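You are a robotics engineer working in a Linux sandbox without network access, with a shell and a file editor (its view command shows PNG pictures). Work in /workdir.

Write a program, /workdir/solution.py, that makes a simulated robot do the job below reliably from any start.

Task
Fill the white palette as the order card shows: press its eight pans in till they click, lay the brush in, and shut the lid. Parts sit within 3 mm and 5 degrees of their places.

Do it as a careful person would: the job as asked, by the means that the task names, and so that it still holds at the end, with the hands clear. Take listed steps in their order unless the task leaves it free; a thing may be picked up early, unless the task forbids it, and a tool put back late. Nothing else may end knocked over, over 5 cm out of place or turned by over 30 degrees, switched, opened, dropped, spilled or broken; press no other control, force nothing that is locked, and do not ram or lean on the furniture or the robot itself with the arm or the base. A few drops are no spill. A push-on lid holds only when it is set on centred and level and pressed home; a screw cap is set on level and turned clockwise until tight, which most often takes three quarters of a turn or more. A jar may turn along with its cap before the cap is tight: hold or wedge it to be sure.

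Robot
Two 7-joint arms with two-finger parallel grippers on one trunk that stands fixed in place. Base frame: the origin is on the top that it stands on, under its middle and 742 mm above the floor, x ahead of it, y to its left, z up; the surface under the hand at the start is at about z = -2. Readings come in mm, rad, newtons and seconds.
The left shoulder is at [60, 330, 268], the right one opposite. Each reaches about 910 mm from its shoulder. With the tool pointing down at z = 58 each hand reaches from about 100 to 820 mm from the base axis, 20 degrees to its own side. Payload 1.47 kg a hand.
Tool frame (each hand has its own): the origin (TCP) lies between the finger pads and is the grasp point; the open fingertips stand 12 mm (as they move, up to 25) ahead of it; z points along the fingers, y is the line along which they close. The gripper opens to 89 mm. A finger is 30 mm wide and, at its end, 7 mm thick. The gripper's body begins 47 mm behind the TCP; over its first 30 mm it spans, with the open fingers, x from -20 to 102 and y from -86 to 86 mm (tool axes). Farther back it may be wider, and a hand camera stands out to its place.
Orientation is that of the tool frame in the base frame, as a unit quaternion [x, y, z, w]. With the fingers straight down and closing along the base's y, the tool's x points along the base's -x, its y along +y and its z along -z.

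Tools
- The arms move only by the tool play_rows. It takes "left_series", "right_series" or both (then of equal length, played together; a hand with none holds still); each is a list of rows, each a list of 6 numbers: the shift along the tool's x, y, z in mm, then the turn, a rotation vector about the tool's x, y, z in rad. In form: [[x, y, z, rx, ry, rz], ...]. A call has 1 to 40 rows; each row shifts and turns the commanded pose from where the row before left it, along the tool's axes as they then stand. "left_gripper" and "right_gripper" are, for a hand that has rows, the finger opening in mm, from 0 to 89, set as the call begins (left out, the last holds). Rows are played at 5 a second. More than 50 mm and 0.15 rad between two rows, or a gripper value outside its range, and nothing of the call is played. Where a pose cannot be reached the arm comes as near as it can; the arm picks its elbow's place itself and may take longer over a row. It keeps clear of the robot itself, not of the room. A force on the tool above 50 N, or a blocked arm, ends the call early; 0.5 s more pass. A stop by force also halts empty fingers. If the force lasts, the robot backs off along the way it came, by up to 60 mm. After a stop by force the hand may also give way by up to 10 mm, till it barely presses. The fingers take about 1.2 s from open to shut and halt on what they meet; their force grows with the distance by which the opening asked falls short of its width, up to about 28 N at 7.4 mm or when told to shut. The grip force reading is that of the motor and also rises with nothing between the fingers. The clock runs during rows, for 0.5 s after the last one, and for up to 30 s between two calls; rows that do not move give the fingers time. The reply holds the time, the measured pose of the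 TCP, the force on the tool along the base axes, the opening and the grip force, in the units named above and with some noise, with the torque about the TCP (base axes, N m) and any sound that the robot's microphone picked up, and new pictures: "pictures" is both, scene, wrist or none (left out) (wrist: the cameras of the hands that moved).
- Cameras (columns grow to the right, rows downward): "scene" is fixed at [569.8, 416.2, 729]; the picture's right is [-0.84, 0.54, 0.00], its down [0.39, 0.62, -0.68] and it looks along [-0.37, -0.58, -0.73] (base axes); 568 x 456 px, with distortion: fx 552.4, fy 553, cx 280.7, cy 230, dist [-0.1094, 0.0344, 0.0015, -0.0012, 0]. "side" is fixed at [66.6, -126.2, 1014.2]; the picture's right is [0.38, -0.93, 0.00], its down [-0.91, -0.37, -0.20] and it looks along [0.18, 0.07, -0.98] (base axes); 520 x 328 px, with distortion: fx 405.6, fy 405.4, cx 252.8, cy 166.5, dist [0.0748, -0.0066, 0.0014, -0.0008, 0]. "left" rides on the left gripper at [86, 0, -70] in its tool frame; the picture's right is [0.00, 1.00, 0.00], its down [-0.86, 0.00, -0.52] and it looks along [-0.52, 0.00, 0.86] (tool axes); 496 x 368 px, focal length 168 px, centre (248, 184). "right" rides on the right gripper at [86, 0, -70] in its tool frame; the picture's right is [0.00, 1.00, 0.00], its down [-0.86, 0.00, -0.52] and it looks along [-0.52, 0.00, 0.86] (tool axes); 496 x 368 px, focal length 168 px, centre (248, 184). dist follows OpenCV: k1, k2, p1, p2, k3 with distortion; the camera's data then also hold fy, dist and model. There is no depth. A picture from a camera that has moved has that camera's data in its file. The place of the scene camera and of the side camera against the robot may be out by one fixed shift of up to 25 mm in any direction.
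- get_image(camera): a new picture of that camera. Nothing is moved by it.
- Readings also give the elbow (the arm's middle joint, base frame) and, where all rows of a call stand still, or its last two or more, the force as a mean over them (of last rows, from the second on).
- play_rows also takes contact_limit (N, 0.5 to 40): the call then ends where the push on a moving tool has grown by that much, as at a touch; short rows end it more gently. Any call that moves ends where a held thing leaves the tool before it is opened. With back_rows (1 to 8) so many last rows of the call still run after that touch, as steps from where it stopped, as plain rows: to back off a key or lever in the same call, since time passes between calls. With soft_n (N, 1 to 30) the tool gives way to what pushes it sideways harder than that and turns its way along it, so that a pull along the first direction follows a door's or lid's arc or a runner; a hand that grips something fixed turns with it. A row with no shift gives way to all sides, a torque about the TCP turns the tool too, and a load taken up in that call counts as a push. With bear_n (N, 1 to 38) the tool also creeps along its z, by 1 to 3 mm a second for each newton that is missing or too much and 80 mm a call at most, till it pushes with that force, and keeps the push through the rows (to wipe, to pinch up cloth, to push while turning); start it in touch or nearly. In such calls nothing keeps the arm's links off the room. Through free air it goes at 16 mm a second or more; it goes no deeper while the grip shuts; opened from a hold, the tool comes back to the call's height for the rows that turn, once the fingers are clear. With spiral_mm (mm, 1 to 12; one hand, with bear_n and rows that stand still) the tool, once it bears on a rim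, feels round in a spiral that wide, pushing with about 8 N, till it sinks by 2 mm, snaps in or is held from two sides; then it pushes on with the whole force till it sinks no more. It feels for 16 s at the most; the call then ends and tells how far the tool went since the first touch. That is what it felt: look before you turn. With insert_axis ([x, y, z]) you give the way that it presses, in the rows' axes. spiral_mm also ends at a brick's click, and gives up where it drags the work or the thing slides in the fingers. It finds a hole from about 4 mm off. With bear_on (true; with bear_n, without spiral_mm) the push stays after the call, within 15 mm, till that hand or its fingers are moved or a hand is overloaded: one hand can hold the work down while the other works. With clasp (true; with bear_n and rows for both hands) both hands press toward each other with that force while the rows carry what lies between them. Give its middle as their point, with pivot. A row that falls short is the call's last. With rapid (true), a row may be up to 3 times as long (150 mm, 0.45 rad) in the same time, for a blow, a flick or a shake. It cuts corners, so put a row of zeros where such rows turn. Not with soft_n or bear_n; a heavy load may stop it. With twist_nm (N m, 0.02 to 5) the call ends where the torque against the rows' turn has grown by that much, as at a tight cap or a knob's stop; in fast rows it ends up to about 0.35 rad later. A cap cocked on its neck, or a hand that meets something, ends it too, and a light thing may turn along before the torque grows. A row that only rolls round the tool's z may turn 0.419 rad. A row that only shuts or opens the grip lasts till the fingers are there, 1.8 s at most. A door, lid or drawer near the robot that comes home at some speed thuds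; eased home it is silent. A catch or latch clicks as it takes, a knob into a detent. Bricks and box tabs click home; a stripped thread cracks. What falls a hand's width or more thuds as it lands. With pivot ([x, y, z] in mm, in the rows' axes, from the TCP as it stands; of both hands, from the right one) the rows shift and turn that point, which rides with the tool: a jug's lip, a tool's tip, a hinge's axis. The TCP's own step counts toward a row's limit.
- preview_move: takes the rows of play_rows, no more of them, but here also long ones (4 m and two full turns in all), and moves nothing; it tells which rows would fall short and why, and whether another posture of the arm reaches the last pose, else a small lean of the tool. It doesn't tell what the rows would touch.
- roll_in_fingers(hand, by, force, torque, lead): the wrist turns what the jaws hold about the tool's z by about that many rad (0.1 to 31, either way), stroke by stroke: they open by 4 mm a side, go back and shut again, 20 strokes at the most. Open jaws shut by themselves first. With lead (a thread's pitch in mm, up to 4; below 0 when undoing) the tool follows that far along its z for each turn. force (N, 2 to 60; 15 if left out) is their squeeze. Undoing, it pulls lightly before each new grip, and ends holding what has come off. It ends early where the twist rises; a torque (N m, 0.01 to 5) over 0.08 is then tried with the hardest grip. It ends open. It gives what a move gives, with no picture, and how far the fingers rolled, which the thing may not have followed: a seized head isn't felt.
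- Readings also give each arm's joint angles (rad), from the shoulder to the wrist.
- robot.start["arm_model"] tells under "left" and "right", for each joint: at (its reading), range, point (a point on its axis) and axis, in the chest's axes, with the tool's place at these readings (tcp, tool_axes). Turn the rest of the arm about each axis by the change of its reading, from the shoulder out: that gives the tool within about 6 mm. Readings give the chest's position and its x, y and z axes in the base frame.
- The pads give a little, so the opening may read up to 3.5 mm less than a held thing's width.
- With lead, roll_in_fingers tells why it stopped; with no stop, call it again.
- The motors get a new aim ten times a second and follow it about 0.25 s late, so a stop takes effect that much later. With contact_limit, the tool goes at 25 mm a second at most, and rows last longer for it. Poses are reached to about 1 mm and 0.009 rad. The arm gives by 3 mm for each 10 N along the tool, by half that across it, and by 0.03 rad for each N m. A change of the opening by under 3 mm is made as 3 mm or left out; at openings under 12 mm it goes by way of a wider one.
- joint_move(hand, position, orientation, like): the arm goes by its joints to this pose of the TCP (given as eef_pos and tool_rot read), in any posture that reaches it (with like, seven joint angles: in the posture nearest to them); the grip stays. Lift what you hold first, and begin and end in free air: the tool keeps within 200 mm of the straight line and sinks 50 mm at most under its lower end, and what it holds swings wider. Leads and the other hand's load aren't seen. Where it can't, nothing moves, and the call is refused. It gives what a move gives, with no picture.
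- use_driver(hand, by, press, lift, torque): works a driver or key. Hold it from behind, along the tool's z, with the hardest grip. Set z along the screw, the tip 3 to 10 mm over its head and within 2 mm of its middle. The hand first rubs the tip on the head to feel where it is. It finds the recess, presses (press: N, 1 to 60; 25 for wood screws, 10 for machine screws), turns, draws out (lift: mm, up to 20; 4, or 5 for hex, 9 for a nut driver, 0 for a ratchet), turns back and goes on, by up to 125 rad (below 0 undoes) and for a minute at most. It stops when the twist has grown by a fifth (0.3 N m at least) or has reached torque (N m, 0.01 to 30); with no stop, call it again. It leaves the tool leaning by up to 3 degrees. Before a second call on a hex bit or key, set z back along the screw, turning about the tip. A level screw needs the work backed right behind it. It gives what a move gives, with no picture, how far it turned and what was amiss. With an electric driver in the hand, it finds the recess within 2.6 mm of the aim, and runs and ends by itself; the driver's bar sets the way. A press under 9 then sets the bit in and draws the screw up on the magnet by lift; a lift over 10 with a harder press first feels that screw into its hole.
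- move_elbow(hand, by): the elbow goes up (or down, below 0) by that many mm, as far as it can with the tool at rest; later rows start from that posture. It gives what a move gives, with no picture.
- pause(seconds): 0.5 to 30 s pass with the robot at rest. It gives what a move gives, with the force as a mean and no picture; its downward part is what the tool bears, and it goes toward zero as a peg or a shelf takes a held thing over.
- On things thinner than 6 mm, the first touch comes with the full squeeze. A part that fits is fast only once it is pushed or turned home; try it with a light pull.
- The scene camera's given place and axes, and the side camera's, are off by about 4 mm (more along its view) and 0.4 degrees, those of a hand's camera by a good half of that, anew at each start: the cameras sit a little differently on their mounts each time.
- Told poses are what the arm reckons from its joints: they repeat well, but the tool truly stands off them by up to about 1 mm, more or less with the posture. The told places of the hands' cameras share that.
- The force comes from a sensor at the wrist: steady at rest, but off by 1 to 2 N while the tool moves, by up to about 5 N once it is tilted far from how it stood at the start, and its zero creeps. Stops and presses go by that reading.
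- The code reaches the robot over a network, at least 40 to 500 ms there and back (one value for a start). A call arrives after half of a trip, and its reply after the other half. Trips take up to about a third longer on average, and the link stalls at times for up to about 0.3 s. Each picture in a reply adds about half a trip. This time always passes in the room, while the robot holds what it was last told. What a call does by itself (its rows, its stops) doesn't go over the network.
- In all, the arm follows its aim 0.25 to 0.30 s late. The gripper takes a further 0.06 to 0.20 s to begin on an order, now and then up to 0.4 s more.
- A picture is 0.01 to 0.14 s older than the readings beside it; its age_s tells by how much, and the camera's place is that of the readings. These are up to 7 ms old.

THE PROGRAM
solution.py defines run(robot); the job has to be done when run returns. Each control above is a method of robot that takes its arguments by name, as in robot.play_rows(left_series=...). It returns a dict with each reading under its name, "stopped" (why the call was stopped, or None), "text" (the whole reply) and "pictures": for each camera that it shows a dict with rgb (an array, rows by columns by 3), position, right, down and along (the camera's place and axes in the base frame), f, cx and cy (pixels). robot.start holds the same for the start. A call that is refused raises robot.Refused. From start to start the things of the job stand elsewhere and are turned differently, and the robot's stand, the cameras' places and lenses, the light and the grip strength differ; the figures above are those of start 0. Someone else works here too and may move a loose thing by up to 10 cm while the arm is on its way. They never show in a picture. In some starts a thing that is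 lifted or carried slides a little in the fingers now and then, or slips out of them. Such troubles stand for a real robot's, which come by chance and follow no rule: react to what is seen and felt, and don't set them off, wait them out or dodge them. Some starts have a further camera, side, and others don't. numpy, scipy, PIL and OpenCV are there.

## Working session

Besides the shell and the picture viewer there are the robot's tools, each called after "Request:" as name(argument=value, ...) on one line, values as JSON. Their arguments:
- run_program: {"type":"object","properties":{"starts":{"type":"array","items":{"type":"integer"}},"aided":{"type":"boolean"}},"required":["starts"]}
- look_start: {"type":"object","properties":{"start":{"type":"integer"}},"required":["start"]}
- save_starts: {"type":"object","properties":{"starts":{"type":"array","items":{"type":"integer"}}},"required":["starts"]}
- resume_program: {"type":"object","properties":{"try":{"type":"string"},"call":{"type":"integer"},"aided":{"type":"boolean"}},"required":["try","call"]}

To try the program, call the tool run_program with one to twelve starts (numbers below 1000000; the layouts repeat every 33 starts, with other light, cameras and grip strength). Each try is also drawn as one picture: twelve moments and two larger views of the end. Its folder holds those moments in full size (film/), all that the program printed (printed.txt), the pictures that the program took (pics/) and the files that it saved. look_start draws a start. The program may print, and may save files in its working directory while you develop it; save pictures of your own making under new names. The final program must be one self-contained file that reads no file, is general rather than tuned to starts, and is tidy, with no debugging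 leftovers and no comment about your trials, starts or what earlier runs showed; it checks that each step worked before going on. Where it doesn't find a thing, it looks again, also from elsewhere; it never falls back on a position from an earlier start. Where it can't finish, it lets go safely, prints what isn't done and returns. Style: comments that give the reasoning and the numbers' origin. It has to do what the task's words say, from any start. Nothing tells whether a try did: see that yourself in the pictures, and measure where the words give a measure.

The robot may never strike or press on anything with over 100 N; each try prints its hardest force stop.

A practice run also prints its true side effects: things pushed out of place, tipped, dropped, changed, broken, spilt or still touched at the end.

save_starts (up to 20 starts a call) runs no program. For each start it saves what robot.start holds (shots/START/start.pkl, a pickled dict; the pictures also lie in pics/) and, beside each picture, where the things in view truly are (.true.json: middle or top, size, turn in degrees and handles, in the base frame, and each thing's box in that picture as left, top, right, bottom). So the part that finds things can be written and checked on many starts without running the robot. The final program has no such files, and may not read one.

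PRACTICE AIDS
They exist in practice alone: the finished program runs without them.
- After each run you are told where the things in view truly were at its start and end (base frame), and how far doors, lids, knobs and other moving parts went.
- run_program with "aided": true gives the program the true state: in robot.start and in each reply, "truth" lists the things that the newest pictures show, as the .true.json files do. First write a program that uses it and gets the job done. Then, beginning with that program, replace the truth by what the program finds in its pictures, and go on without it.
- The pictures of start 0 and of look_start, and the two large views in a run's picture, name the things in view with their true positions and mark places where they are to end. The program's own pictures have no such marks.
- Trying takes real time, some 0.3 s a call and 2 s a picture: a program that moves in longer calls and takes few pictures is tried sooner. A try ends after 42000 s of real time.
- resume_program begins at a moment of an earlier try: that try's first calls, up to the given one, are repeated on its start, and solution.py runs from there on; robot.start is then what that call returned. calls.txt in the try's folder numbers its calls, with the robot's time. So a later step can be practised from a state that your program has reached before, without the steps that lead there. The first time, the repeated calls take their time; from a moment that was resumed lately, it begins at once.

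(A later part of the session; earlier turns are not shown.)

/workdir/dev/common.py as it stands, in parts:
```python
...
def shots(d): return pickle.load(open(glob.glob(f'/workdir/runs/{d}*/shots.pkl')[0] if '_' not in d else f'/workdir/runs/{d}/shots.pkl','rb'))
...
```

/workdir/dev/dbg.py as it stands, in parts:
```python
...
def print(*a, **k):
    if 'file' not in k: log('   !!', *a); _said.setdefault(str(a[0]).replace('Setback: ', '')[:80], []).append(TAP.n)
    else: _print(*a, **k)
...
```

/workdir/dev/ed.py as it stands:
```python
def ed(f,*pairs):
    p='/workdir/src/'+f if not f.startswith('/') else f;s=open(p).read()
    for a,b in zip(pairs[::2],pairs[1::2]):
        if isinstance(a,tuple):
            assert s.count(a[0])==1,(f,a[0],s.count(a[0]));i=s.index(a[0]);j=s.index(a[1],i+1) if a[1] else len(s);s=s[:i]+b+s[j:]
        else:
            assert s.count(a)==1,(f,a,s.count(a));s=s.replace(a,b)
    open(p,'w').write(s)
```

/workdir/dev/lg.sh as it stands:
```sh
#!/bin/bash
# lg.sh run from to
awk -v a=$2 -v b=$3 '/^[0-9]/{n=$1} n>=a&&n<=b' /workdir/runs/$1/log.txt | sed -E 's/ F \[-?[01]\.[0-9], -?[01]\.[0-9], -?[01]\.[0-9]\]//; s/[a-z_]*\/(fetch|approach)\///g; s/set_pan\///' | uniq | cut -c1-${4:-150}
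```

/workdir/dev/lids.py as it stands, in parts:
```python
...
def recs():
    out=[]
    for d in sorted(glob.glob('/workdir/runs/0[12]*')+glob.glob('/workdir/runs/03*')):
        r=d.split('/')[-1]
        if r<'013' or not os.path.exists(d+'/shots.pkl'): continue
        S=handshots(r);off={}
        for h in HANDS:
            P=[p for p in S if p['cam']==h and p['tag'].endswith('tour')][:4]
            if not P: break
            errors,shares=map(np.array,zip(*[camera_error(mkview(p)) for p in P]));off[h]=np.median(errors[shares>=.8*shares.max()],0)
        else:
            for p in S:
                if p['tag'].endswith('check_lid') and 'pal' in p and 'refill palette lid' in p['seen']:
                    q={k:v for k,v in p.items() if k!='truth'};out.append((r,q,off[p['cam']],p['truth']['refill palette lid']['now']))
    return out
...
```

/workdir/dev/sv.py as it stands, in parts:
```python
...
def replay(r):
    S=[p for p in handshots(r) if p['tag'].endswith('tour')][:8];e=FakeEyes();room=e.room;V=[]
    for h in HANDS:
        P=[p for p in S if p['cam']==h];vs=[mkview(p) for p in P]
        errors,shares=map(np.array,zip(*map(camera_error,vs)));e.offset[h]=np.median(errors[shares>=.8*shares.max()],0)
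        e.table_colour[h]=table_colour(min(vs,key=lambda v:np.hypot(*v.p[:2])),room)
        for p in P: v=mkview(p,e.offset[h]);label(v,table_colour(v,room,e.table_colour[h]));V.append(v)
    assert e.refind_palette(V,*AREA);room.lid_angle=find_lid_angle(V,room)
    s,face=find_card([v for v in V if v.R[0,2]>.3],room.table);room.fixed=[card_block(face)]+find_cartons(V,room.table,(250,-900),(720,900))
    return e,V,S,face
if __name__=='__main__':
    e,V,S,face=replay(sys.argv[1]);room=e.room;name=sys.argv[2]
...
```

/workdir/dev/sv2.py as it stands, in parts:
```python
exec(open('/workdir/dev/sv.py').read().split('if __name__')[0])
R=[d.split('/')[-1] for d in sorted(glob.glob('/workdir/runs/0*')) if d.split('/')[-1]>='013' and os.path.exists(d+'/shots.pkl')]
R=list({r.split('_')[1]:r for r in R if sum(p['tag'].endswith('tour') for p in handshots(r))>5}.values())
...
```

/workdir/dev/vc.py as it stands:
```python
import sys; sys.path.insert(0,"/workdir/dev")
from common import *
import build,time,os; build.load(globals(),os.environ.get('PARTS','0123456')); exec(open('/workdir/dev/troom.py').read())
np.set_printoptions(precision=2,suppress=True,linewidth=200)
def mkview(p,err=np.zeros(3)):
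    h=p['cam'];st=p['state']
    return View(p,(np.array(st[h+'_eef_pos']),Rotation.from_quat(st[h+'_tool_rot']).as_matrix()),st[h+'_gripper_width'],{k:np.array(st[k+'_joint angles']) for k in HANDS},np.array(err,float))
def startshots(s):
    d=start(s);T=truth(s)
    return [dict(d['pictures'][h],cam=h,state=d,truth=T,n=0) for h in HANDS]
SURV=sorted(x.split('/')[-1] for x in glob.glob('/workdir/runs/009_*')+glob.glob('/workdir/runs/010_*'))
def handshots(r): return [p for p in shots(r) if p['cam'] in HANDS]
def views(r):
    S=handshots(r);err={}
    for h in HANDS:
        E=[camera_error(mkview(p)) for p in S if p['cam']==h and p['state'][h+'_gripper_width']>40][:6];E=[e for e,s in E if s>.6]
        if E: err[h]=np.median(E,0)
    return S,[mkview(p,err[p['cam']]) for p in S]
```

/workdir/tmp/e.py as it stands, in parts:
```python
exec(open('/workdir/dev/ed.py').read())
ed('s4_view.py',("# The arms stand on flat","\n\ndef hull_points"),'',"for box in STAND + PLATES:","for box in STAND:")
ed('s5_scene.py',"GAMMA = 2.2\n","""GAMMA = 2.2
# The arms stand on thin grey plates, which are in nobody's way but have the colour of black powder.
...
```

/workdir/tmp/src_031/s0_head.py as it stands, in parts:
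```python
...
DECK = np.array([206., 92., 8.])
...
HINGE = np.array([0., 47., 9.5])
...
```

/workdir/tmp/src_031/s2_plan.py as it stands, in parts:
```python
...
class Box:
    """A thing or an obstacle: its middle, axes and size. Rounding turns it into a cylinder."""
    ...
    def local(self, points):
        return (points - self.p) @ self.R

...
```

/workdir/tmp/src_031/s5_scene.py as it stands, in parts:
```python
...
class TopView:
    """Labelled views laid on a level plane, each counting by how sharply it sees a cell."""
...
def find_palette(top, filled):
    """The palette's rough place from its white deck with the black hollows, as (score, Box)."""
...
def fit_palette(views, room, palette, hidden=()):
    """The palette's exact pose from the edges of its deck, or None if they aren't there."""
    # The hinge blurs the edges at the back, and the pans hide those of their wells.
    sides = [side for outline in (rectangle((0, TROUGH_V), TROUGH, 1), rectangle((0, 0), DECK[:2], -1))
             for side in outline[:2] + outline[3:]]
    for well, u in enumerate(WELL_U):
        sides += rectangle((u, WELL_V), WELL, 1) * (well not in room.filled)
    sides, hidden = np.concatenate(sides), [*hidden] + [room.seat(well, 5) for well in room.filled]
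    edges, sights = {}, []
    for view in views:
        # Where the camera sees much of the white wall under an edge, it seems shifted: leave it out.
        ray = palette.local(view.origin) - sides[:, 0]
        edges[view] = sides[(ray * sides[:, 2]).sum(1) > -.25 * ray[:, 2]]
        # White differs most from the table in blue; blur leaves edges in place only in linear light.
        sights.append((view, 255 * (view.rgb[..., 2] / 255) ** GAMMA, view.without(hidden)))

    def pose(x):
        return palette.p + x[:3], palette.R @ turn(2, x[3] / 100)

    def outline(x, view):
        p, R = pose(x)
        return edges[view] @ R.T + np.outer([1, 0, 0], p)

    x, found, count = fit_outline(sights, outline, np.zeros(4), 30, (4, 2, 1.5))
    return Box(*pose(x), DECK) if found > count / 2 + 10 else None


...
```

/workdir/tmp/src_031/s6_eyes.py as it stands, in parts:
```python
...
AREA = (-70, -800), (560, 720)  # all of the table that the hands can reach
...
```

View /workdir/tmp/a.png

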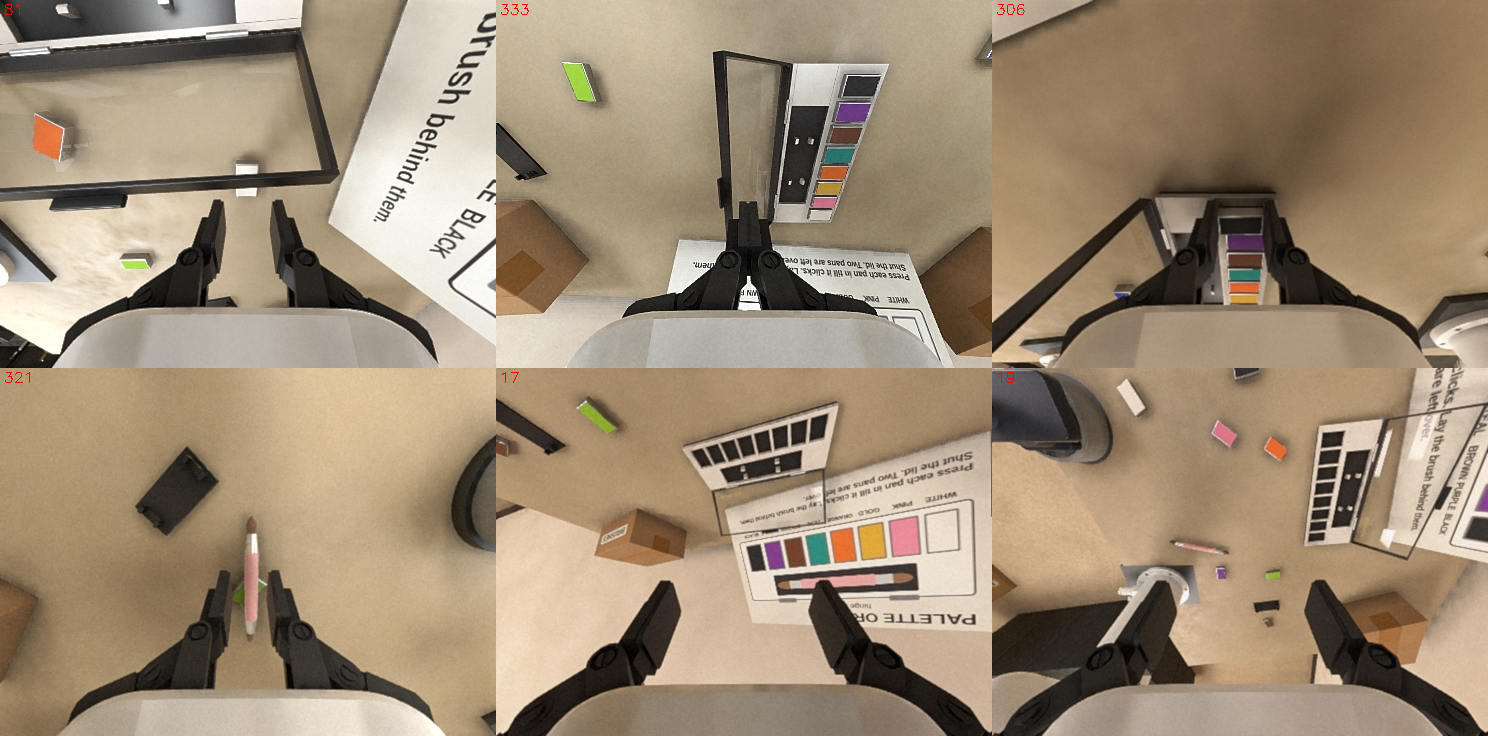

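```bash
cd /workdir && grep -h -o "# feel [a-z]* [A-Za-z]* tries [0-9]*" runs/031*/log.txt runs/027*/log.txt | awk '{print $4,$6}' | sort -k2n | uniq -c | tr '\n' ';'; cat > dev/sv3.py <<'E'
src=open('/workdir/dev/sv.py').read().split('if __name__')[0]
exec(src[:src.index('    assert e.refind')]+'    return e,V,S\n')
R=[d.split('/')[-1] for d in sorted(glob.glob('/workdir/runs/0*')) if d.split('/')[-1]>='013' and os.path.exists(d+'/shots.pkl')]
R=list({r.split('_')[1]:r for r in R if sum(p['tag'].endswith('tour') for p in handshots(r))>5}.values())
for r in R[int(sys.argv[1])::2]:
    e,V,S=replay(r);room=e.room;piv=np.array(S[-1]['truth']['refill palette lid']['pivot'])
    s,b=find_palette(TopView(V,room.table+8,*AREA,3.),set());o=[r,'%.2f'%s,(HINGE-b.local(piv)).round(1)]
    fo=fit_outline
    def spy(*a):
        x=fo(*a);o.append('%.2f'%(x[1]/x[2]));return x[0],1e9,0
    fit_outline=spy
    for _ in range(3): b=fit_palette(V,room,b);o.append((HINGE-b.local(piv)).round(1))
    fit_outline=fo;print(*o)
E
export OMP_NUM_THREADS=1; time (python dev/sv3.py 0 > tmp/o1 & python dev/sv3.py 1 > tmp/o2; wait); cat tmp/o1 tmp/o2
```

```text
     92 True 1;      4 True 2;      6 True 3;      4 True 4;      3 True 5;      2 True 6;      1 True 8;      1 False 14;013_start35 0.91 [-0.2 -0.3 -3.5] 0.80 [-0.3  0.7  1.2] 0.80 [-0.3  0.7  1.2] 0.80 [-0.3  0.7  1.2]
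015_start49 0.82 [ 0.4  1.8 -2.5] 0.75 [-1.5 -0.7  2.4] 0.75 [-1.5 -0.7  2.4] 0.75 [-1.4 -0.7  2.4]
015_start55 0.86 [ 0.7  0.2 -2.5] 0.62 [0.4 1.7 2. ] 0.62 [0.4 1.7 2. ] 0.61 [0.4 1.7 2. ]
015_start40 0.86 [ 1.1 -1.3  2.5] 0.75 [ 0.9 -2.   1.9] 0.76 [ 0.9 -2.   1.9] 0.76 [ 0.9 -2.   1.9]
023_start25 0.73 [-0.5  0.2 -0.5] 0.84 [-0.9  0.5 -0.4] 0.84 [-0.9  0.5 -0.4] 0.84 [-0.9  0.5 -0.4]
023_start3 0.88 [ 0.   0.1 -0.5] 0.75 [-0.3 -0.1  1.7] 0.75 [-0.3 -0.1  1.7] 0.75 [-0.3 -0.1  1.7]
024_start18 0.53 [-1.9  0.3 -4.5] 0.79 [-0.3 -0.1  0.5] 0.79 [-0.3 -0.1  0.5] 0.79 [-0.3 -0.1  0.5]
024_start5 0.68 [-1.5 -0.3  1.5] 0.96 [-1.1 -0.3  0.8] 0.96 [-1.1 -0.3  0.8] 0.96 [-1.1 -0.3  0.8]
027_start17 0.80 [1.  0.1 2.5] 0.66 [ 0.4 -0.3  1.8] 0.66 [ 0.4 -0.3  1.8] 0.66 [ 0.4 -0.3  1.8]
027_start9 0.80 [ 0.2  0.  -2.5] 0.82 [ 0.5  0.2 -0.2] 0.82 [ 0.5  0.2 -0.2] 0.82 [ 0.5  0.2 -0.2]
031_start165 0.72 [ 1.   2.3 -3.5] 0.76 [1.1 1.6 0.7] 0.75 [1.1 1.6 0.8] 0.75 [1.1 1.6 0.8]
031_start169 0.77 [ 2.2 -0.1  4.5] 0.86 [ 0.6 -0.3  1.3] 0.86 [ 0.6 -0.3  1.3] 0.86 [ 0.6 -0.3  1.3]
031_start175 0.76 [-0.5  0.7  3.5] 0.65 [-0.6  0.6  2.3] 0.65 [-0.6  0.6  2.3] 0.65 [-0.6  0.6  2.3]
031_start177 0.83 [ 0.2 -0.7  2.5] 0.80 [-0.9 -0.7  0.2] 0.80 [-1.  -0.7  0.2] 0.80 [-1.  -0.7  0.2]
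031_start179 0.87 [-0.9  0.9  1.5] 0.93 [-0.9  0.4  0.5] 0.93 [-0.9  0.4  0.5] 0.93 [-0.9  0.4  0.5]
015_start38 0.66 [-1.5 -0.5 -2.5] 0.81 [-0.7 -0.2 -0.6] 0.80 [-0.7 -0.2 -0.6] 0.81 [-0.7 -0.2 -0.6]
015_start53 0.79 [-0.1 -0.6 -3.5] 0.88 [-0.7 -0.7  0.4] 0.88 [-0.7 -0.7  0.4] 0.88 [-0.7 -0.7  0.4]
015_start61 0.79 [2.6 1.5 4.5] 0.89 [-1.1 -0.8 -0.4] 0.89 [-1.1 -0.8 -0.4] 0.89 [-1.1 -0.8 -0.4]
023_start15 0.86 [-0.5 -1.8  0.5] 0.58 [ 0.1 -0.9  0.5] 0.57 [-0.1 -0.8  0.2] 0.57 [ 0.1 -0.9  0.5]
023_start26 0.66 [-0.4  0.7  1.5] 0.87 [-0.2  0.7 -0.2] 0.87 [-0.2  0.7 -0.2] 0.87 [-0.2  0.7 -0.2]
023_start8 0.81 [ 0.4 -1.6 -2.5] 0.96 [-0.4  0.4  0.8] 0.96 [-0.5  0.4  0.9] 0.96 [-0.5  0.4  0.9]
024_start20 0.80 [-0.7 -0.5 -4.5] 0.69 [-0.8 -0.9  0.1] 0.69 [-0.8 -0.9  0.1] 0.69 [-0.8 -0.9  0.1]
024_start7 0.91 [ 1.2 -1.  -0.5] 0.83 [ 1.  -0.8 -0.1] 0.82 [ 1.  -0.8 -0.1] 0.82 [ 1.  -0.8 -0.1]
027_start32 0.85 [ 1.3 -0.5  1.5] 0.87 [ 0.6 -0.3  0.1] 0.87 [ 0.6 -0.3  0.1] 0.87 [ 0.6 -0.3  0.1]
027_start2 0.84 [-0.6  1.8  4.5] 0.78 [-0.1 -0.2 -0.9] 0.79 [-0.1 -0.2 -0.9] 0.79 [-0.1 -0.2 -0.9]
031_start166 0.74 [ 2.3 -1.7  4.5] 0.64 [-0.1 -0.5 -1.6] 0.64 [-0.1 -0.5 -1.6] 0.64 [-0.1 -0.5 -1.6]
031_start171 0.72 [-1.1 -1.   3.5] 0.84 [-0.4 -0.2 -0.5] 0.83 [-0.4 -0.2 -0.6] 0.83 [-0.4 -0.2 -0.6]
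031_start176 0.73 [1.5 0.6 4.5] 0.80 [-0.1 -0.  -0.8] 0.80 [-0.1 -0.  -0.7] 0.80 [-0.1 -0.  -0.7]
031_start178 0.76 [-2.   2.1  3.5] 0.76 [-0.6  0.7 -0.9] 0.76 [-0.6  0.7 -0.9] 0.76 [-0.6  0.7 -0.9]
031_start181 0.81 [ 1.   1.5 -4.5] 0.50 [-1.2 -2.1  2.8] 0.58 [-2.2 -2.7  3. ] 0.58 [-2.2 -2.7  3. ]
real	0m48.705s
user	1m24.665s
sys	0m9.963s
```

```bash
cd /workdir && python - <<'E'
exec(open('/workdir/dev/ed.py').read())
ed('s5_scene.py',"    return Box(*pose(x), DECK) if found > count / 2 + 10 else None\n",
"""    share = .5 if len(views) == 1 else .3  # several views never quite agree
    return Box(*pose(x), DECK) if found > share * count + 10 else None
""")
E
dev/mk.sh
```

```text
2210 solution.py
```

Request:
run_program(starts=[184,186,187,188,189,192,193,194,195,196], aided=true)

```text
start 184: the program ran to its end; ended at 640 s after 319 calls; force stops 0; side effects: none; picture: runs/032_start184/film.png
truly, at the start (base frame, mm): refill palette middle [269.0, 209.0, 2.0], turned -93.0 degrees; double brush middle [382.0, -179.0, 2.0], turned 73.0 degrees; white eyeshadow pan middle [156.0, -236.0, 1.0], turned 40.0 degrees; pink eyeshadow pan middle [424.0, 194.0, 1.0], turned -175.0 degrees; gold eyeshadow pan middle [194.0, 429.0, 1.0], turned 1.0 degrees; orange eyeshadow pan middle [297.0, 390.0, 1.0], turned 51.0 degrees; teal eyeshadow pan middle [378.0, 402.0, 1.0], turned -113.0 degrees; brown eyeshadow pan middle [222.0, 59.0, 1.0], turned -71.0 degrees; purple eyeshadow pan middle [153.0, -52.0, 1.0], turned -63.0 degrees; black eyeshadow pan middle [203.0, 546.0, 1.0], turned 126.0 degrees; order card middle [609.0, 199.0, 129.0], turned -92.0 degrees; refill palette lid middle [350.0, 205.0, 39.0], turned to 125.8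 degrees (shut 0.0, open 135.0); green eyeshadow pan middle [287.0, -21.0, 1.0], turned -90.0 degrees; brush stand middle [259.0, -131.0, 4.0], turned -2.0 degrees; carton of brushes middle [535.0, -250.0, 41.0], turned -81.0 degrees; blue eyeshadow pan middle [230.0, 381.0, 1.0], turned -93.0 degrees
truly, at the end (base frame, mm): refill palette middle [270.0, 209.0, 2.0], turned -93.0 degrees; double brush middle [292.0, 207.0, 6.0], turned 87.0 degrees; white eyeshadow pan middle [252.0, 294.0, 6.0], turned -93.0 degrees; pink eyeshadow pan middle [251.0, 270.0, 6.0], turned -93.0 degrees; gold eyeshadow pan middle [249.0, 246.0, 6.0], turned -93.0 degrees; orange eyeshadow pan middle [248.0, 222.0, 6.0], turned -93.0 degrees; teal eyeshadow pan middle [247.0, 198.0, 6.0], turned -93.0 degrees; brown eyeshadow pan middle [246.0, 174.0, 6.0], turned 87.0 degrees; purple eyeshadow pan middle [245.0, 150.0, 6.0], turned 87.0 degrees; black eyeshadow pan middle [244.0, 126.0, 6.0], turned 87.0 degrees
truly, parts that move: refill palette lid turns from 0 (shut) to 135 (open) degrees: 125.8 at the start, -0 to 132.4 on the way, -0 at the end
The palette is filled and shut. [319];
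time 639.7 cpu 22

start 186: the program ran to its end; ended at 825 s after 451 calls; force stops 0; side effects: none; picture: runs/032_start186/film.png
truly, at the start (base frame, mm): refill palette middle [205.0, 126.0, -2.0], turned 18.0 degrees; double brush middle [243.0, -277.0, -1.0], turned 95.0 degrees; white eyeshadow pan middle [123.0, -108.0, -3.0], turned 89.0 degrees; pink eyeshadow pan middle [223.0, 332.0, -3.0], turned 3.0 degrees; gold eyeshadow pan middle [44.0, 148.0, -3.0], turned -27.0 degrees; orange eyeshadow pan middle [205.0, 269.0, -3.0], turned -175.0 degrees; teal eyeshadow pan middle [205.0, 514.0, -3.0], turned -49.0 degrees; brown eyeshadow pan middle [342.0, -208.0, -3.0], turned -10.0 degrees; purple eyeshadow pan middle [173.0, -59.0, -3.0], turned 8.0 degrees; black eyeshadow pan middle [283.0, 280.0, -3.0], turned 81.0 degrees; order card middle [543.0, 141.0, 124.0], turned -87.0 degrees; carton of empty palettes middle [438.0, 638.0, 47.0], turned -85.0 degrees; green eyeshadow pan middle [286.0, -85.0, -3.0], turned -79.0 degrees; refill palette lid middle [180.0, 203.0, 34.0], turned to 125.8 degrees (shut 0.0, open 135.0); blue eyeshadow pan middle [153.0, 299.0, -3.0], turned -82.0 degrees; carton of brushes middle [572.0, -262.0, 37.0], turned -70.0 degrees
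truly, at the end (base frame, mm): refill palette middle [206.0, 126.0, -2.0], turned 18.0 degrees; double brush middle [198.0, 147.0, 2.0], turned -162.0 degrees; white eyeshadow pan middle [133.0, 78.0, 1.0], turned 18.0 degrees; pink eyeshadow pan middle [155.0, 86.0, 1.0], turned 18.0 degrees; gold eyeshadow pan middle [178.0, 93.0, 1.0], turned 18.0 degrees; orange eyeshadow pan middle [201.0, 101.0, 1.0], turned -162.0 degrees; teal eyeshadow pan middle [224.0, 108.0, 1.0], turned -162.0 degrees; brown eyeshadow pan middle [247.0, 115.0, 1.0], turned -162.0 degrees; purple eyeshadow pan middle [270.0, 123.0, 1.0], turned 18.0 degrees; black eyeshadow pan middle [292.0, 130.0, 1.0], turned -163.0 degrees; carton of blotters middle [372.0, 992.0, 42.0], turned -90.0 degrees
truly, parts that move: refill palette lid turns from 0 (shut) to 135 (open) degrees: 125.8 at the start, -0 to 129 on the way, -0 at the end
the gold pan has missed its well [258]; stopped (left hand): the held thing left the tool; the commanded pose is now the [400]; The palette is filled and shut. [451];
time 825.3 cpu 36

start 187: the program ran to its end; ended at 789 s after 419 calls; force stops 0; side effects: none; picture: runs/032_start187/film.png
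truly, at the start (base frame, mm): refill palette middle [314.0, 142.0, 0.0], turned 97.0 degrees; double brush middle [400.0, -119.0, 0.0], turned 169.0 degrees; white eyeshadow pan middle [67.0, -123.0, -1.0], turned -55.0 degrees; pink eyeshadow pan middle [169.0, 404.0, -1.0], turned 90.0 degrees; gold eyeshadow pan middle [326.0, 491.0, -1.0], turned 118.0 degrees; orange eyeshadow pan middle [192.0, 13.0, -1.0], turned -26.0 degrees; teal eyeshadow pan middle [194.0, 230.0, -1.0], turned -67.0 degrees; brown eyeshadow pan middle [148.0, 298.0, -1.0], turned 157.0 degrees; purple eyeshadow pan middle [124.0, 44.0, -1.0], turned -19.0 degrees; black eyeshadow pan middle [219.0, 174.0, -1.0], turned -146.0 degrees; order card middle [538.0, 186.0, 126.0], turned -90.0 degrees; green eyeshadow pan middle [260.0, -43.0, -1.0], turned -88.0 degrees; refill palette lid middle [234.0, 132.0, 37.0], turned to 125.8 degrees (shut 0.0, open 135.0); carton of empty palettes middle [530.0, 646.0, 49.0], turned -94.0 degrees; carton of brushes middle [514.0, -264.0, 39.0], turned -79.0 degrees; brush stand middle [235.0, -153.0, 1.0], turned 0.0 degrees
truly, at the end (base frame, mm): refill palette middle [314.0, 142.0, 0.0], turned 97.0 degrees; double brush middle [293.0, 136.0, 4.0], turned -84.0 degrees; white eyeshadow pan middle [346.0, 61.0, 3.0], turned 97.0 degrees; pink eyeshadow pan middle [344.0, 85.0, 3.0], turned 97.0 degrees; gold eyeshadow pan middle [341.0, 109.0, 3.0], turned 97.0 degrees; orange eyeshadow pan middle [338.0, 133.0, 3.0], turned -83.0 degrees; teal eyeshadow pan middle [335.0, 156.0, 3.0], turned 97.0 degrees; brown eyeshadow pan middle [332.0, 180.0, 3.0], turned -83.0 degrees; purple eyeshadow pan middle [330.0, 204.0, 3.0], turned 97.0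 degrees; black eyeshadow pan middle [327.0, 228.0, 3.0], turned 97.0 degrees; blotter cup middle [238.0, 1167.0, 39.0], turned -70.0 degrees
truly, parts that move: refill palette lid turns from 0 (shut) to 135 (open) degrees: 125.8 at the start, -0 to 131.6 on the way, -0 at the end
stopped (left hand): the held thing left the tool; the commanded pose is now the [131]; The palette is filled and shut. [419];
time 788.8 cpu 51

start 188: the program ran to its end; ended at 531 s after 334 calls; force stops 0; side effects: none; picture: runs/032_start188/film.png
truly, at the start (base frame, mm): refill palette middle [375.0, 83.0, 6.0], turned -81.0 degrees; double brush middle [282.0, -63.0, 10.0], turned 88.0 degrees; white eyeshadow pan middle [138.0, -65.0, 5.0], turned 18.0 degrees; pink eyeshadow pan middle [75.0, 106.0, 5.0], turned 84.0 degrees; gold eyeshadow pan middle [171.0, 173.0, 5.0], turned -100.0 degrees; orange eyeshadow pan middle [183.0, -5.0, 5.0], turned 72.0 degrees; teal eyeshadow pan middle [224.0, 328.0, 5.0], turned 82.0 degrees; brown eyeshadow pan middle [229.0, 134.0, 5.0], turned 43.0 degrees; purple eyeshadow pan middle [140.0, -192.0, 5.0], turned -174.0 degrees; black eyeshadow pan middle [217.0, 67.0, 5.0], turned 149.0 degrees; order card middle [607.0, -24.0, 132.0], turned -92.0 degrees; refill palette lid middle [455.0, 96.0, 43.0], turned to 125.8 degrees (shut 0.0, open 135.0); green eyeshadow pan middle [288.0, -126.0, 5.0], turned -93.0 degrees; brush stand middle [245.0, -241.0, 7.0], turned -2.0 degrees; carton of empty palettes middle [563.0, 548.0, 55.0], turned -96.0 degrees; carton of brushes middle [521.0, -361.0, 45.0], turned -81.0 degrees
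truly, at the end (base frame, mm): refill palette middle [376.0, 84.0, 6.0], turned -81.0 degrees; double brush middle [398.0, 86.0, 10.0], turned -81.0 degrees; white eyeshadow pan middle [340.0, 163.0, 9.0], turned -81.0 degrees; pink eyeshadow pan middle [344.0, 140.0, 9.0], turned 99.0 degrees; gold eyeshadow pan middle [348.0, 116.0, 9.0], turned -81.0 degrees; orange eyeshadow pan middle [351.0, 92.0, 9.0], turned 99.0 degrees; teal eyeshadow pan middle [355.0, 69.0, 9.0], turned 99.0 degrees; brown eyeshadow pan middle [359.0, 45.0, 9.0], turned 99.0 degrees; purple eyeshadow pan middle [362.0, 21.0, 9.0], turned -81.0 degrees; black eyeshadow pan middle [366.0, -3.0, 9.0], turned -81.0 degrees
truly, parts that move: refill palette lid turns from 0 (shut) to 135 (open) degrees: 125.8 at the start, -0 to 134.7 on the way, -0 at the end
the lid isn't where it should be [300]; The palette is filled and shut. [334];
time 530.5 cpu 21

start 189: the program ran to its end; ended at 982 s after 455 calls; force stops 0; side effects: none; picture: runs/032_start189/film.png
truly, at the start (base frame, mm): refill palette middle [196.0, 72.0, -4.0], turned -5.0 degrees; double brush middle [366.0, -197.0, -4.0], turned 94.0 degrees; white eyeshadow pan middle [206.0, -167.0, -5.0], turned 14.0 degrees; pink eyeshadow pan middle [179.0, 356.0, -5.0], turned 170.0 degrees; gold eyeshadow pan middle [276.0, 324.0, -5.0], turned -72.0 degrees; orange eyeshadow pan middle [207.0, -61.0, -5.0], turned 73.0 degrees; teal eyeshadow pan middle [214.0, 571.0, -5.0], turned -79.0 degrees; brown eyeshadow pan middle [335.0, 188.0, -5.0], turned 115.0 degrees; purple eyeshadow pan middle [214.0, -265.0, -5.0], turned 153.0 degrees; black eyeshadow pan middle [206.0, 457.0, -5.0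], turned 144.0 degrees; order card middle [527.0, 143.0, 123.0], turned -92.0 degrees; carton of empty palettes middle [441.0, 641.0, 45.0], turned -85.0 degrees; refill palette lid middle [202.0, 152.0, 33.0], turned to 125.8 degrees (shut 0.0, open 135.0); green eyeshadow pan middle [287.0, -82.0, -5.0], turned -79.0 degrees; carton of blotters middle [374.0, 995.0, 40.0], turned -90.0 degrees; brush stand middle [280.0, -195.0, -2.0], turned 9.0 degrees
truly, at the end (base frame, mm): refill palette middle [196.0, 71.0, -4.0], turned -5.0 degrees; double brush middle [199.0, 93.0, 0.0], turned -5.0 degrees; white eyeshadow pan middle [110.0, 56.0, -1.0], turned -5.0 degrees; pink eyeshadow pan middle [134.0, 54.0, -1.0], turned -5.0 degrees; gold eyeshadow pan middle [158.0, 52.0, -1.0], turned -5.0 degrees; orange eyeshadow pan middle [182.0, 50.0, -1.0], turned -5.0 degrees; teal eyeshadow pan middle [206.0, 48.0, -1.0], turned 175.0 degrees; brown eyeshadow pan middle [230.0, 46.0, -1.0], turned -5.0 degrees; purple eyeshadow pan middle [254.0, 44.0, -1.0], turned -5.0 degrees; black eyeshadow pan middle [278.0, 42.0, -1.0], turned -5.0 degrees; carton of blotters middle [374.0, 995.0, 40.0], turned -90.0 degrees
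truly, parts that move: refill palette lid turns from 0 (shut) to 135 (open) degrees: 125.8 at the start, -0 to 129.4 on the way, -0 at the end
stopped (left hand): the held thing left the tool; the commanded pose is now the [95, 272]; The palette is filled and shut. [455];
time 981.4 cpu 52

start 192: the program ran to its end; ended at 672 s after 382 calls; force stops 1, the hardest at 55 N; side effects: none; picture: runs/032_start192/film.png
truly, at the start (base frame, mm): refill palette middle [319.0, 142.0, 1.0], turned 169.0 degrees; double brush middle [360.0, -81.0, 1.0], turned -89.0 degrees; white eyeshadow pan middle [221.0, 284.0, 0.0], turned -47.0 degrees; pink eyeshadow pan middle [294.0, 468.0, 0.0], turned -121.0 degrees; gold eyeshadow pan middle [147.0, 128.0, 0.0], turned -141.0 degrees; orange eyeshadow pan middle [65.0, -100.0, 0.0], turned -175.0 degrees; teal eyeshadow pan middle [306.0, 404.0, 0.0], turned -108.0 degrees; brown eyeshadow pan middle [111.0, 63.0, 0.0], turned 152.0 degrees; purple eyeshadow pan middle [188.0, -20.0, 0.0], turned -166.0 degrees; black eyeshadow pan middle [181.0, 479.0, 0.0], turned 141.0 degrees; order card middle [623.0, 206.0, 128.0], turned -97.0 degrees; refill palette lid middle [304.0, 63.0, 38.0], turned to 125.8 degrees (shut 0.0, open 135.0); green eyeshadow pan middle [252.0, -28.0, 0.0], turned -96.0 degrees; brush stand middle [211.0, -133.0, 3.0], turned -8.0 degrees; carton of brushes middle [473.0, -283.0, 40.0], turned -87.0 degrees
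truly, at the end (base frame, mm): refill palette middle [320.0, 142.0, 1.0], turned 169.0 degrees; double brush middle [316.0, 121.0, 5.0], turned 169.0 degrees; white eyeshadow pan middle [407.0, 148.0, 4.0], turned 169.0 degrees; pink eyeshadow pan middle [383.0, 153.0, 4.0], turned 169.0 degrees; gold eyeshadow pan middle [360.0, 157.0, 4.0], turned -11.0 degrees; orange eyeshadow pan middle [336.0, 162.0, 4.0], turned 169.0 degrees; teal eyeshadow pan middle [312.0, 167.0, 4.0], turned 169.0 degrees; brown eyeshadow pan middle [289.0, 172.0, 4.0], turned -11.0 degrees; purple eyeshadow pan middle [265.0, 176.0, 4.0], turned 169.0 degrees; black eyeshadow pan middle [242.0, 181.0, 4.0], turned 169.0 degrees
truly, parts that move: refill palette lid turns from 0 (shut) to 135 (open) degrees: 125.8 at the start, 0 to 135 on the way, -0 at the end
stopped in row 4 (left hand): the held thing left the tool; the commanded pose i [147]; stopped (right hand): the held thing left the tool; the commanded pose is now th [223]; The palette is filled and shut. [382];
time 672.0 cpu 51

start 193: the program ran to its end; ended at 598 s after 369 calls; force stops 0; side effects: none; picture: runs/032_start193/film.png
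truly, at the start (base frame, mm): refill palette middle [355.0, 116.0, 6.0], turned 177.0 degrees; double brush middle [226.0, -3.0, 9.0], turned 6.0 degrees; white eyeshadow pan middle [46.0, -171.0, 5.0], turned -116.0 degrees; pink eyeshadow pan middle [175.0, 175.0, 5.0], turned 43.0 degrees; gold eyeshadow pan middle [427.0, 227.0, 5.0], turned -22.0 degrees; orange eyeshadow pan middle [173.0, 58.0, 5.0], turned 79.0 degrees; teal eyeshadow pan middle [326.0, 258.0, 5.0], turned -32.0 degrees; brown eyeshadow pan middle [288.0, -304.0, 5.0], turned 82.0 degrees; purple eyeshadow pan middle [296.0, 6.0, 5.0], turned -146.0 degrees; black eyeshadow pan middle [188.0, 419.0, 5.0], turned -49.0 degrees; order card middle [618.0, 56.0, 132.0], turned -100.0 degrees; refill palette lid middle [351.0, 36.0, 42.0], turned to 125.8 degrees (shut 0.0, open 135.0); carton of empty palettes middle [620.0, 460.0, 55.0], turned -103.0 degrees; green eyeshadow pan middle [252.0, -181.0, 5.0], turned -97.0 degrees; blue eyeshadow pan middle [244.0, 225.0, 5.0], turned -100.0 degrees
truly, at the end (base frame, mm): refill palette middle [355.0, 117.0, 6.0], turned 177.0 degrees; double brush middle [356.0, 95.0, 9.0], turned 177.0 degrees; white eyeshadow pan middle [440.0, 135.0, 9.0], turned 177.0 degrees; pink eyeshadow pan middle [416.0, 137.0, 9.0], turned 177.0 degrees; gold eyeshadow pan middle [392.0, 138.0, 9.0], turned -3.0 degrees; orange eyeshadow pan middle [368.0, 139.0, 9.0], turned 177.0 degrees; teal eyeshadow pan middle [344.0, 140.0, 9.0], turned -3.0 degrees; brown eyeshadow pan middle [320.0, 141.0, 9.0], turned 177.0 degrees; purple eyeshadow pan middle [296.0, 142.0, 9.0], turned 177.0 degrees; black eyeshadow pan middle [272.0, 144.0, 9.0], turned 177.0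 degrees
truly, parts that move: refill palette lid turns from 0 (shut) to 135 (open) degrees: 125.8 at the start, -0 to 130.5 on the way, -0 at the end
The palette is filled and shut. [369];
time 598.1 cpu 32

start 194: the program ran to its end; ended at 2051 s after 949 calls; force stops 0; side effects: pal rest was pushed out of place; picture: runs/032_start194/film.png
truly, at the start (base frame, mm): refill palette middle [269.0, -105.0, 0.0], turned -178.0 degrees; double brush middle [244.0, -485.0, 2.0], turned -94.0 degrees; white eyeshadow pan middle [274.0, -280.0, -1.0], turned 29.0 degrees; pink eyeshadow pan middle [118.0, -115.0, -1.0], turned -71.0 degrees; gold eyeshadow pan middle [269.0, 216.0, -1.0], turned 138.0 degrees; orange eyeshadow pan middle [49.0, -103.0, -1.0], turned -143.0 degrees; teal eyeshadow pan middle [242.0, 64.0, -1.0], turned 49.0 degrees; brown eyeshadow pan middle [262.0, -214.0, -1.0], turned 82.0 degrees; purple eyeshadow pan middle [393.0, -321.0, -1.0], turned 47.0 degrees; black eyeshadow pan middle [139.0, 88.0, -1.0], turned -58.0 degrees; carton of brushes middle [539.0, -577.0, 39.0], turned -76.0 degrees; green eyeshadow pan middle [272.0, -373.0, -1.0], turned -85.0 degrees; order card middle [590.0, -138.0, 126.0], turned -86.0 degrees; refill palette lid middle [273.0, -186.0, 37.0], turned to 125.8 degrees (shut 0.0, open 135.0); brush stand middle [250.0, -526.0, 1.0], turned 28.0 degrees; blue eyeshadow pan middle [177.0, 22.0, -1.0], turned -88.0 degrees
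truly, at the end (base frame, mm): refill palette middle [269.0, -105.0, 0.0], turned -177.0 degrees; double brush middle [271.0, -127.0, 4.0], turned -177.0 degrees; white eyeshadow pan middle [352.0, -78.0, 3.0], turned 3.0 degrees; pink eyeshadow pan middle [328.0, -80.0, 3.0], turned -177.0 degrees; gold eyeshadow pan middle [304.0, -81.0, 3.0], turned -178.0 degrees; orange eyeshadow pan middle [280.0, -82.0, 3.0], turned 3.0 degrees; teal eyeshadow pan middle [256.0, -83.0, 3.0], turned -177.0 degrees; brown eyeshadow pan middle [232.0, -84.0, 3.0], turned -177.0 degrees; purple eyeshadow pan middle [208.0, -85.0, 3.0], turned -177.0 degrees; black eyeshadow pan middle [184.0, -86.0, 3.0], turned -177.0 degrees; blotter cup middle [168.0, 833.0, 39.0], turned -67.0 degrees
truly, parts that move: refill palette lid turns from 0 (shut) to 135 (open) degrees: 125.8 at the start, -0 to 130 on the way, -0 at the end
the orange pan has slid in the fingers [149]; stopped in row 5 (left hand): the held thing left the tool; the commanded pose i [152]; the fingers missed the black one [317, 328, 365, 396, '..7']; the black pan has slid in the fingers [436, 454]; stopped (left hand): the held thing left the tool; the commanded pose is now the [496]; the black one keeps getting away [709]; The palette is filled and shut. [949];
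time 2050.4 cpu 460

start 195: the program ran to its end; ended at 593 s after 354 calls; force stops 0; side effects: none; picture: runs/032_start195/film.png
truly, at the start (base frame, mm): refill palette middle [286.0, -88.0, -1.0], turned 88.0 degrees; double brush middle [371.0, -269.0, -1.0], turned 93.0 degrees; white eyeshadow pan middle [292.0, -363.0, -2.0], turned -21.0 degrees; pink eyeshadow pan middle [100.0, 157.0, -2.0], turned 33.0 degrees; gold eyeshadow pan middle [82.0, 77.0, -2.0], turned -13.0 degrees; orange eyeshadow pan middle [242.0, -234.0, -2.0], turned 107.0 degrees; teal eyeshadow pan middle [396.0, 82.0, -2.0], turned 171.0 degrees; brown eyeshadow pan middle [417.0, -514.0, -2.0], turned 108.0 degrees; purple eyeshadow pan middle [237.0, -357.0, -2.0], turned -145.0 degrees; black eyeshadow pan middle [96.0, 13.0, -2.0], turned -58.0 degrees; carton of brushes middle [618.0, -496.0, 38.0], turned -71.0 degrees; brush stand middle [326.0, -424.0, 0.0], turned 8.0 degrees; order card middle [625.0, -18.0, 125.0], turned -79.0 degrees; refill palette lid middle [206.0, -85.0, 35.0], turned to 125.8 degrees (shut 0.0, open 135.0); green eyeshadow pan middle [336.0, -312.0, -2.0], turned -80.0 degrees; blue eyeshadow pan middle [213.0, 75.0, -2.0], turned -83.0 degrees
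truly, at the end (base frame, mm): refill palette middle [286.0, -87.0, -1.0], turned 88.0 degrees; double brush middle [264.0, -86.0, 3.0], turned 88.0 degrees; white eyeshadow pan middle [306.0, -172.0, 2.0], turned 88.0 degrees; pink eyeshadow pan middle [307.0, -148.0, 2.0], turned -92.0 degrees; gold eyeshadow pan middle [308.0, -124.0, 2.0], turned -92.0 degrees; orange eyeshadow pan middle [309.0, -100.0, 2.0], turned -92.0 degrees; teal eyeshadow pan middle [310.0, -76.0, 2.0], turned 88.0 degrees; brown eyeshadow pan middle [311.0, -52.0, 2.0], turned 88.0 degrees; purple eyeshadow pan middle [312.0, -28.0, 2.0], turned 88.0 degrees; black eyeshadow pan middle [313.0, -4.0, 2.0], turned 88.0 degrees
truly, parts that move: refill palette lid turns from 0 (shut) to 135 (open) degrees: 125.8 at the start, -0 to 132.2 on the way, -0 at the end
stopped (right hand): the held thing left the tool; the commanded pose is now th [271]; The palette is filled and shut. [354];
time 593.0 cpu 32

start 196: the program ran to its end; ended at 1011 s after 536 calls; force stops 0; side effects: none; picture: runs/032_start196/film.png
truly, at the start (base frame, mm): refill palette middle [319.0, -146.0, 1.0], turned -174.0 degrees; double brush middle [398.0, -480.0, 1.0], turned -13.0 degrees; white eyeshadow pan middle [248.0, -289.0, 0.0], turned -80.0 degrees; pink eyeshadow pan middle [250.0, 21.0, 0.0], turned -180.0 degrees; gold eyeshadow pan middle [82.0, 184.0, 0.0], turned 62.0 degrees; orange eyeshadow pan middle [208.0, -487.0, 0.0], turned -33.0 degrees; teal eyeshadow pan middle [188.0, -28.0, 0.0], turned 28.0 degrees; brown eyeshadow pan middle [415.0, -243.0, 0.0], turned 0.0 degrees; purple eyeshadow pan middle [349.0, -258.0, 0.0], turned 123.0 degrees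; black eyeshadow pan middle [92.0, 69.0, 0.0], turned 7.0 degrees; order card middle [620.0, -64.0, 127.0], turned -83.0 degrees; refill palette lid middle [328.0, -226.0, 37.0], turned to 125.8 degrees (shut 0.0, open 135.0); carton of brushes middle [596.0, -511.0, 40.0], turned -74.0 degrees; brush stand middle [307.0, -428.0, 2.0], turned 5.0 degrees; blue eyeshadow pan middle [214.0, 75.0, 0.0], turned -86.0 degrees; green eyeshadow pan middle [321.0, -316.0, 0.0], turned -83.0 degrees
truly, at the end (base frame, mm): refill palette middle [319.0, -146.0, 1.0], turned -174.0 degrees; double brush middle [322.0, -168.0, 5.0], turned -174.0 degrees; white eyeshadow pan middle [400.0, -114.0, 4.0], turned 6.0 degrees; pink eyeshadow pan middle [376.0, -117.0, 4.0], turned -174.0 degrees; gold eyeshadow pan middle [352.0, -119.0, 4.0], turned 6.0 degrees; orange eyeshadow pan middle [328.0, -122.0, 4.0], turned -174.0 degrees; teal eyeshadow pan middle [305.0, -125.0, 4.0], turned 6.0 degrees; brown eyeshadow pan middle [281.0, -127.0, 4.0], turned 6.0 degrees; purple eyeshadow pan middle [257.0, -130.0, 4.0], turned -174.0 degrees; black eyeshadow pan middle [233.0, -133.0, 4.0], turned 6.0 degrees
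truly, parts that move: refill palette lid turns from 0 (shut) to 135 (open) degrees: 125.8 at the start, -0 to 129.9 on the way, -0 at the end
stopped (left hand): the held thing left the tool; the commanded pose is now the [285, 309]; stopped (right hand): the held thing left the tool; the commanded pose is now th [336]; The palette is filled and shut. [536];
time 1011.0 cpu 66
```

```bash
cd /workdir && grep -h "# on deck\|# held brush" runs/03[12]*/log.txt | sed -E 's/ +/ /g; s/array//; s/tilt [0-9]+//; s/\[[-0-9. ]*\] err/err/' | paste - - | cut -c1-170; grep -B4 -m1 "limit at" runs/032_start192/log.txt | cut -c1-230; grep -n "notice.*\(stand\|black\)" runs/032_start194/log.txt | head -8; dev/lg.sh 032_start188 300 300;
```

```text
 # held brush shift 1.50 err [ 0.5 -0.4 0.5] 0deg 	 # on deck ('err [ 0.6 -0. 0.8] 1deg ', ([-0.8, 22.3, 10. ]))
 # held brush shift -0.25 err [-1.2 -0.2 0.8] -0deg 	 # on deck ('err [0.3 0.1 1.3] 1deg ', ([-0.2, 22. , 10. ]))
 # held brush shift -1.00 err [-0.3 0.8 -0.6] 0deg 	 # on deck ('err [0.3 1. 0.7] -0deg ', ([ 0.3, 22.6, 10. ]))
 # held brush shift 0.75 err [-0.8 -0.5 0.2] 0deg 	 # on deck ('err [-0.3 -0.3 1.7] 0deg ', ([-0.1, 21.7, 10. ]))
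 # held brush shift 0.25 err [ 0.3 -0.8 -0.7] 0deg 	 # on deck ('err [-0.5 -0.2 0.3] -0deg ', ([ 0.4, 21.7, 10. ]))
 # held brush shift 1.25 err [-0.5 -0. 0.2] 0deg 	 # on deck ('err [-0.3 -0.1 1.3] 1deg ', ([-0.1, 22.2, 10. ]))
 # held brush shift 0.50 err [-0.2 -0. 0.4] 0deg 	 # on deck ('err [-0.2 -0. 1. ] -1deg ', ([-0.1, 22.2, 10. ]))
 # held brush shift 0.25 err [ 0.5 -0.3 0.7] -0deg 	 # on deck ('err [0.5 0.9 1.1] 1deg ', ([ 0.2, 22.8, 10. ]))
 # held brush shift 0.25 err [1.3 0.4 0. ] -0deg 	 # on deck ('err [-0.6 -0.4 1.8] -1deg ', ([ 1.8, 21.1, 10. ]))
 # held brush shift 0.50 err [-0.4 -0.4 0. ] -0deg 	 # on deck ('err [-0.1 -0.1 0.8] 0deg ', ([ 0.9, 22.7, 10. ]))
 # held brush shift 0.75 err [-0.2 0.8 -0.1] 0deg 	 # on deck ('err [-0.3 1.6 0.7] 0deg ', ([ 1.6, 21. , 10. ]))
 # held brush shift 1.00 err [-0.1 -0.5 0.8] 0deg 	 # on deck ('err [0.1 1.1 0.7] 0deg ', ([ 0.2, 22.3, 10. ]))
 # held brush shift 0.25 err [-1. 0.6 0.2] -0deg 	 # on deck ('err [0.9 0.1 1.1] 0deg ', ([-1.8, 22.2, 10. ]))
 # held brush shift -0.50 err [-1.1 -0.1 -0.1] 0deg 	 # on deck ('err [0.9 0.6 0.3] 1deg ', ([ 0.6, 22.3, 10. ]))
 # held brush shift 0.50 err [-0.3 0.3 0.3] 0deg 	 # on deck ('err [-0.8 -0.2 0.6] 0deg ', ([ 0.2, 21.7, 10. ]))
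 # held brush shift -0.75 err [-1.3 0.8 0.5] -2deg 	 # on deck ('err [0.1 0.3 0.9] 0deg ', ([-1.4, 22.3, 10. ]))
 # held brush shift -1.25 err [1.1 0.2 0.2] 1deg 	 # on deck ('err [-0.4 0.3 2. ] 0deg ', ([-2.4, 21.9, 10. ]))
 # held brush shift -3.50 err [-0.5 0.8 0.2] -0deg 	 # on deck ('err [-0.1 0.5 0.1] 0deg ', ([ 0.2, 22.6, 10. ]))
 # held brush shift 0.25 err [-0.4 -0.4 -0.1] -0deg 	 # on deck ('err [-0.4 -0.6 0.6] -0deg ', ([-0. , 21.8, 10. ]))
 # held brush shift -0.75 err [-1.4 0.6 0.1] -0deg 	 # on deck ('err [-1.4 0.6 0.7] 1deg ', ([ 0.3, 22.4, 10. ]))
72 127.3 fill/set_pan/press_pan/set_opening l [285.2, 172.1, 43.7] F [-0.1, -0.2, 0.4] w 0.0
73 128.4 fill/set_pan/press_pan l [297.6, 169.8, 44.1] F [0.2, 0.2, 0.3] w 0.0
74 130.5 fill/set_pan/press_pan/touch l [298.1, 169.5, 37.7] F [0.2, -0.2, 1.2] w 0.0 TOUCH
75 131.8 fill/set_pan/press_pan/press l [298.3, 168.9, 37.4] F [-1.1, 3.4, 13.1] w 0.0
76 133.0 fill/set_pan/press_pan/press l [297.7, 169.2, 36.4] F [-4.0, 2.3, 7.9] w 0.0 heard: snap stops so far: 1, the hardest at 55 N stopped in row 3 (left hand): the force on the tool passed its limit at 55 N (the readings are 
24:   # notice brush:1:1 stand:1:849 white:2:1 pink:2:1 gold:2:2 orange:2:2 teal:2:1 brown:2:2 purple:2:2 black:2:619 blue:2:1 green:2:2
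398:   # notice brush:2:2 black:2:621
402:   # notice black:2:620
416:   # notice black:2:615
430:   # notice brush:2:0 black:2:605
434:   # notice black:2:609
457:   # notice black:2:401
461:   # notice black:1:420
300 shut_lid/swing_lid/check_lid get_image r
   # palette [373.74  83.76  -0.05] -81.09 moved [-0.11 -1.4  -0.38] err [-0.3 -1.8  0.4]
   # lid seen 136 134.7
   !! Setback: the lid isn't where it should be
```

```bash
cd /workdir && grep -n "get_image" runs/032_start194/log.txt | awk -F'[: ]' '$2>295&&$2<325{print $2}' | tr '\n' ' '; python dev/sv.py 032_start194 black
```

```text
307 309 311 320 322 0.36386353 [ 266.51 -517.46   -2.19] 1.0
0.3471689 [136.21  86.32  -2.19] 1.0
```

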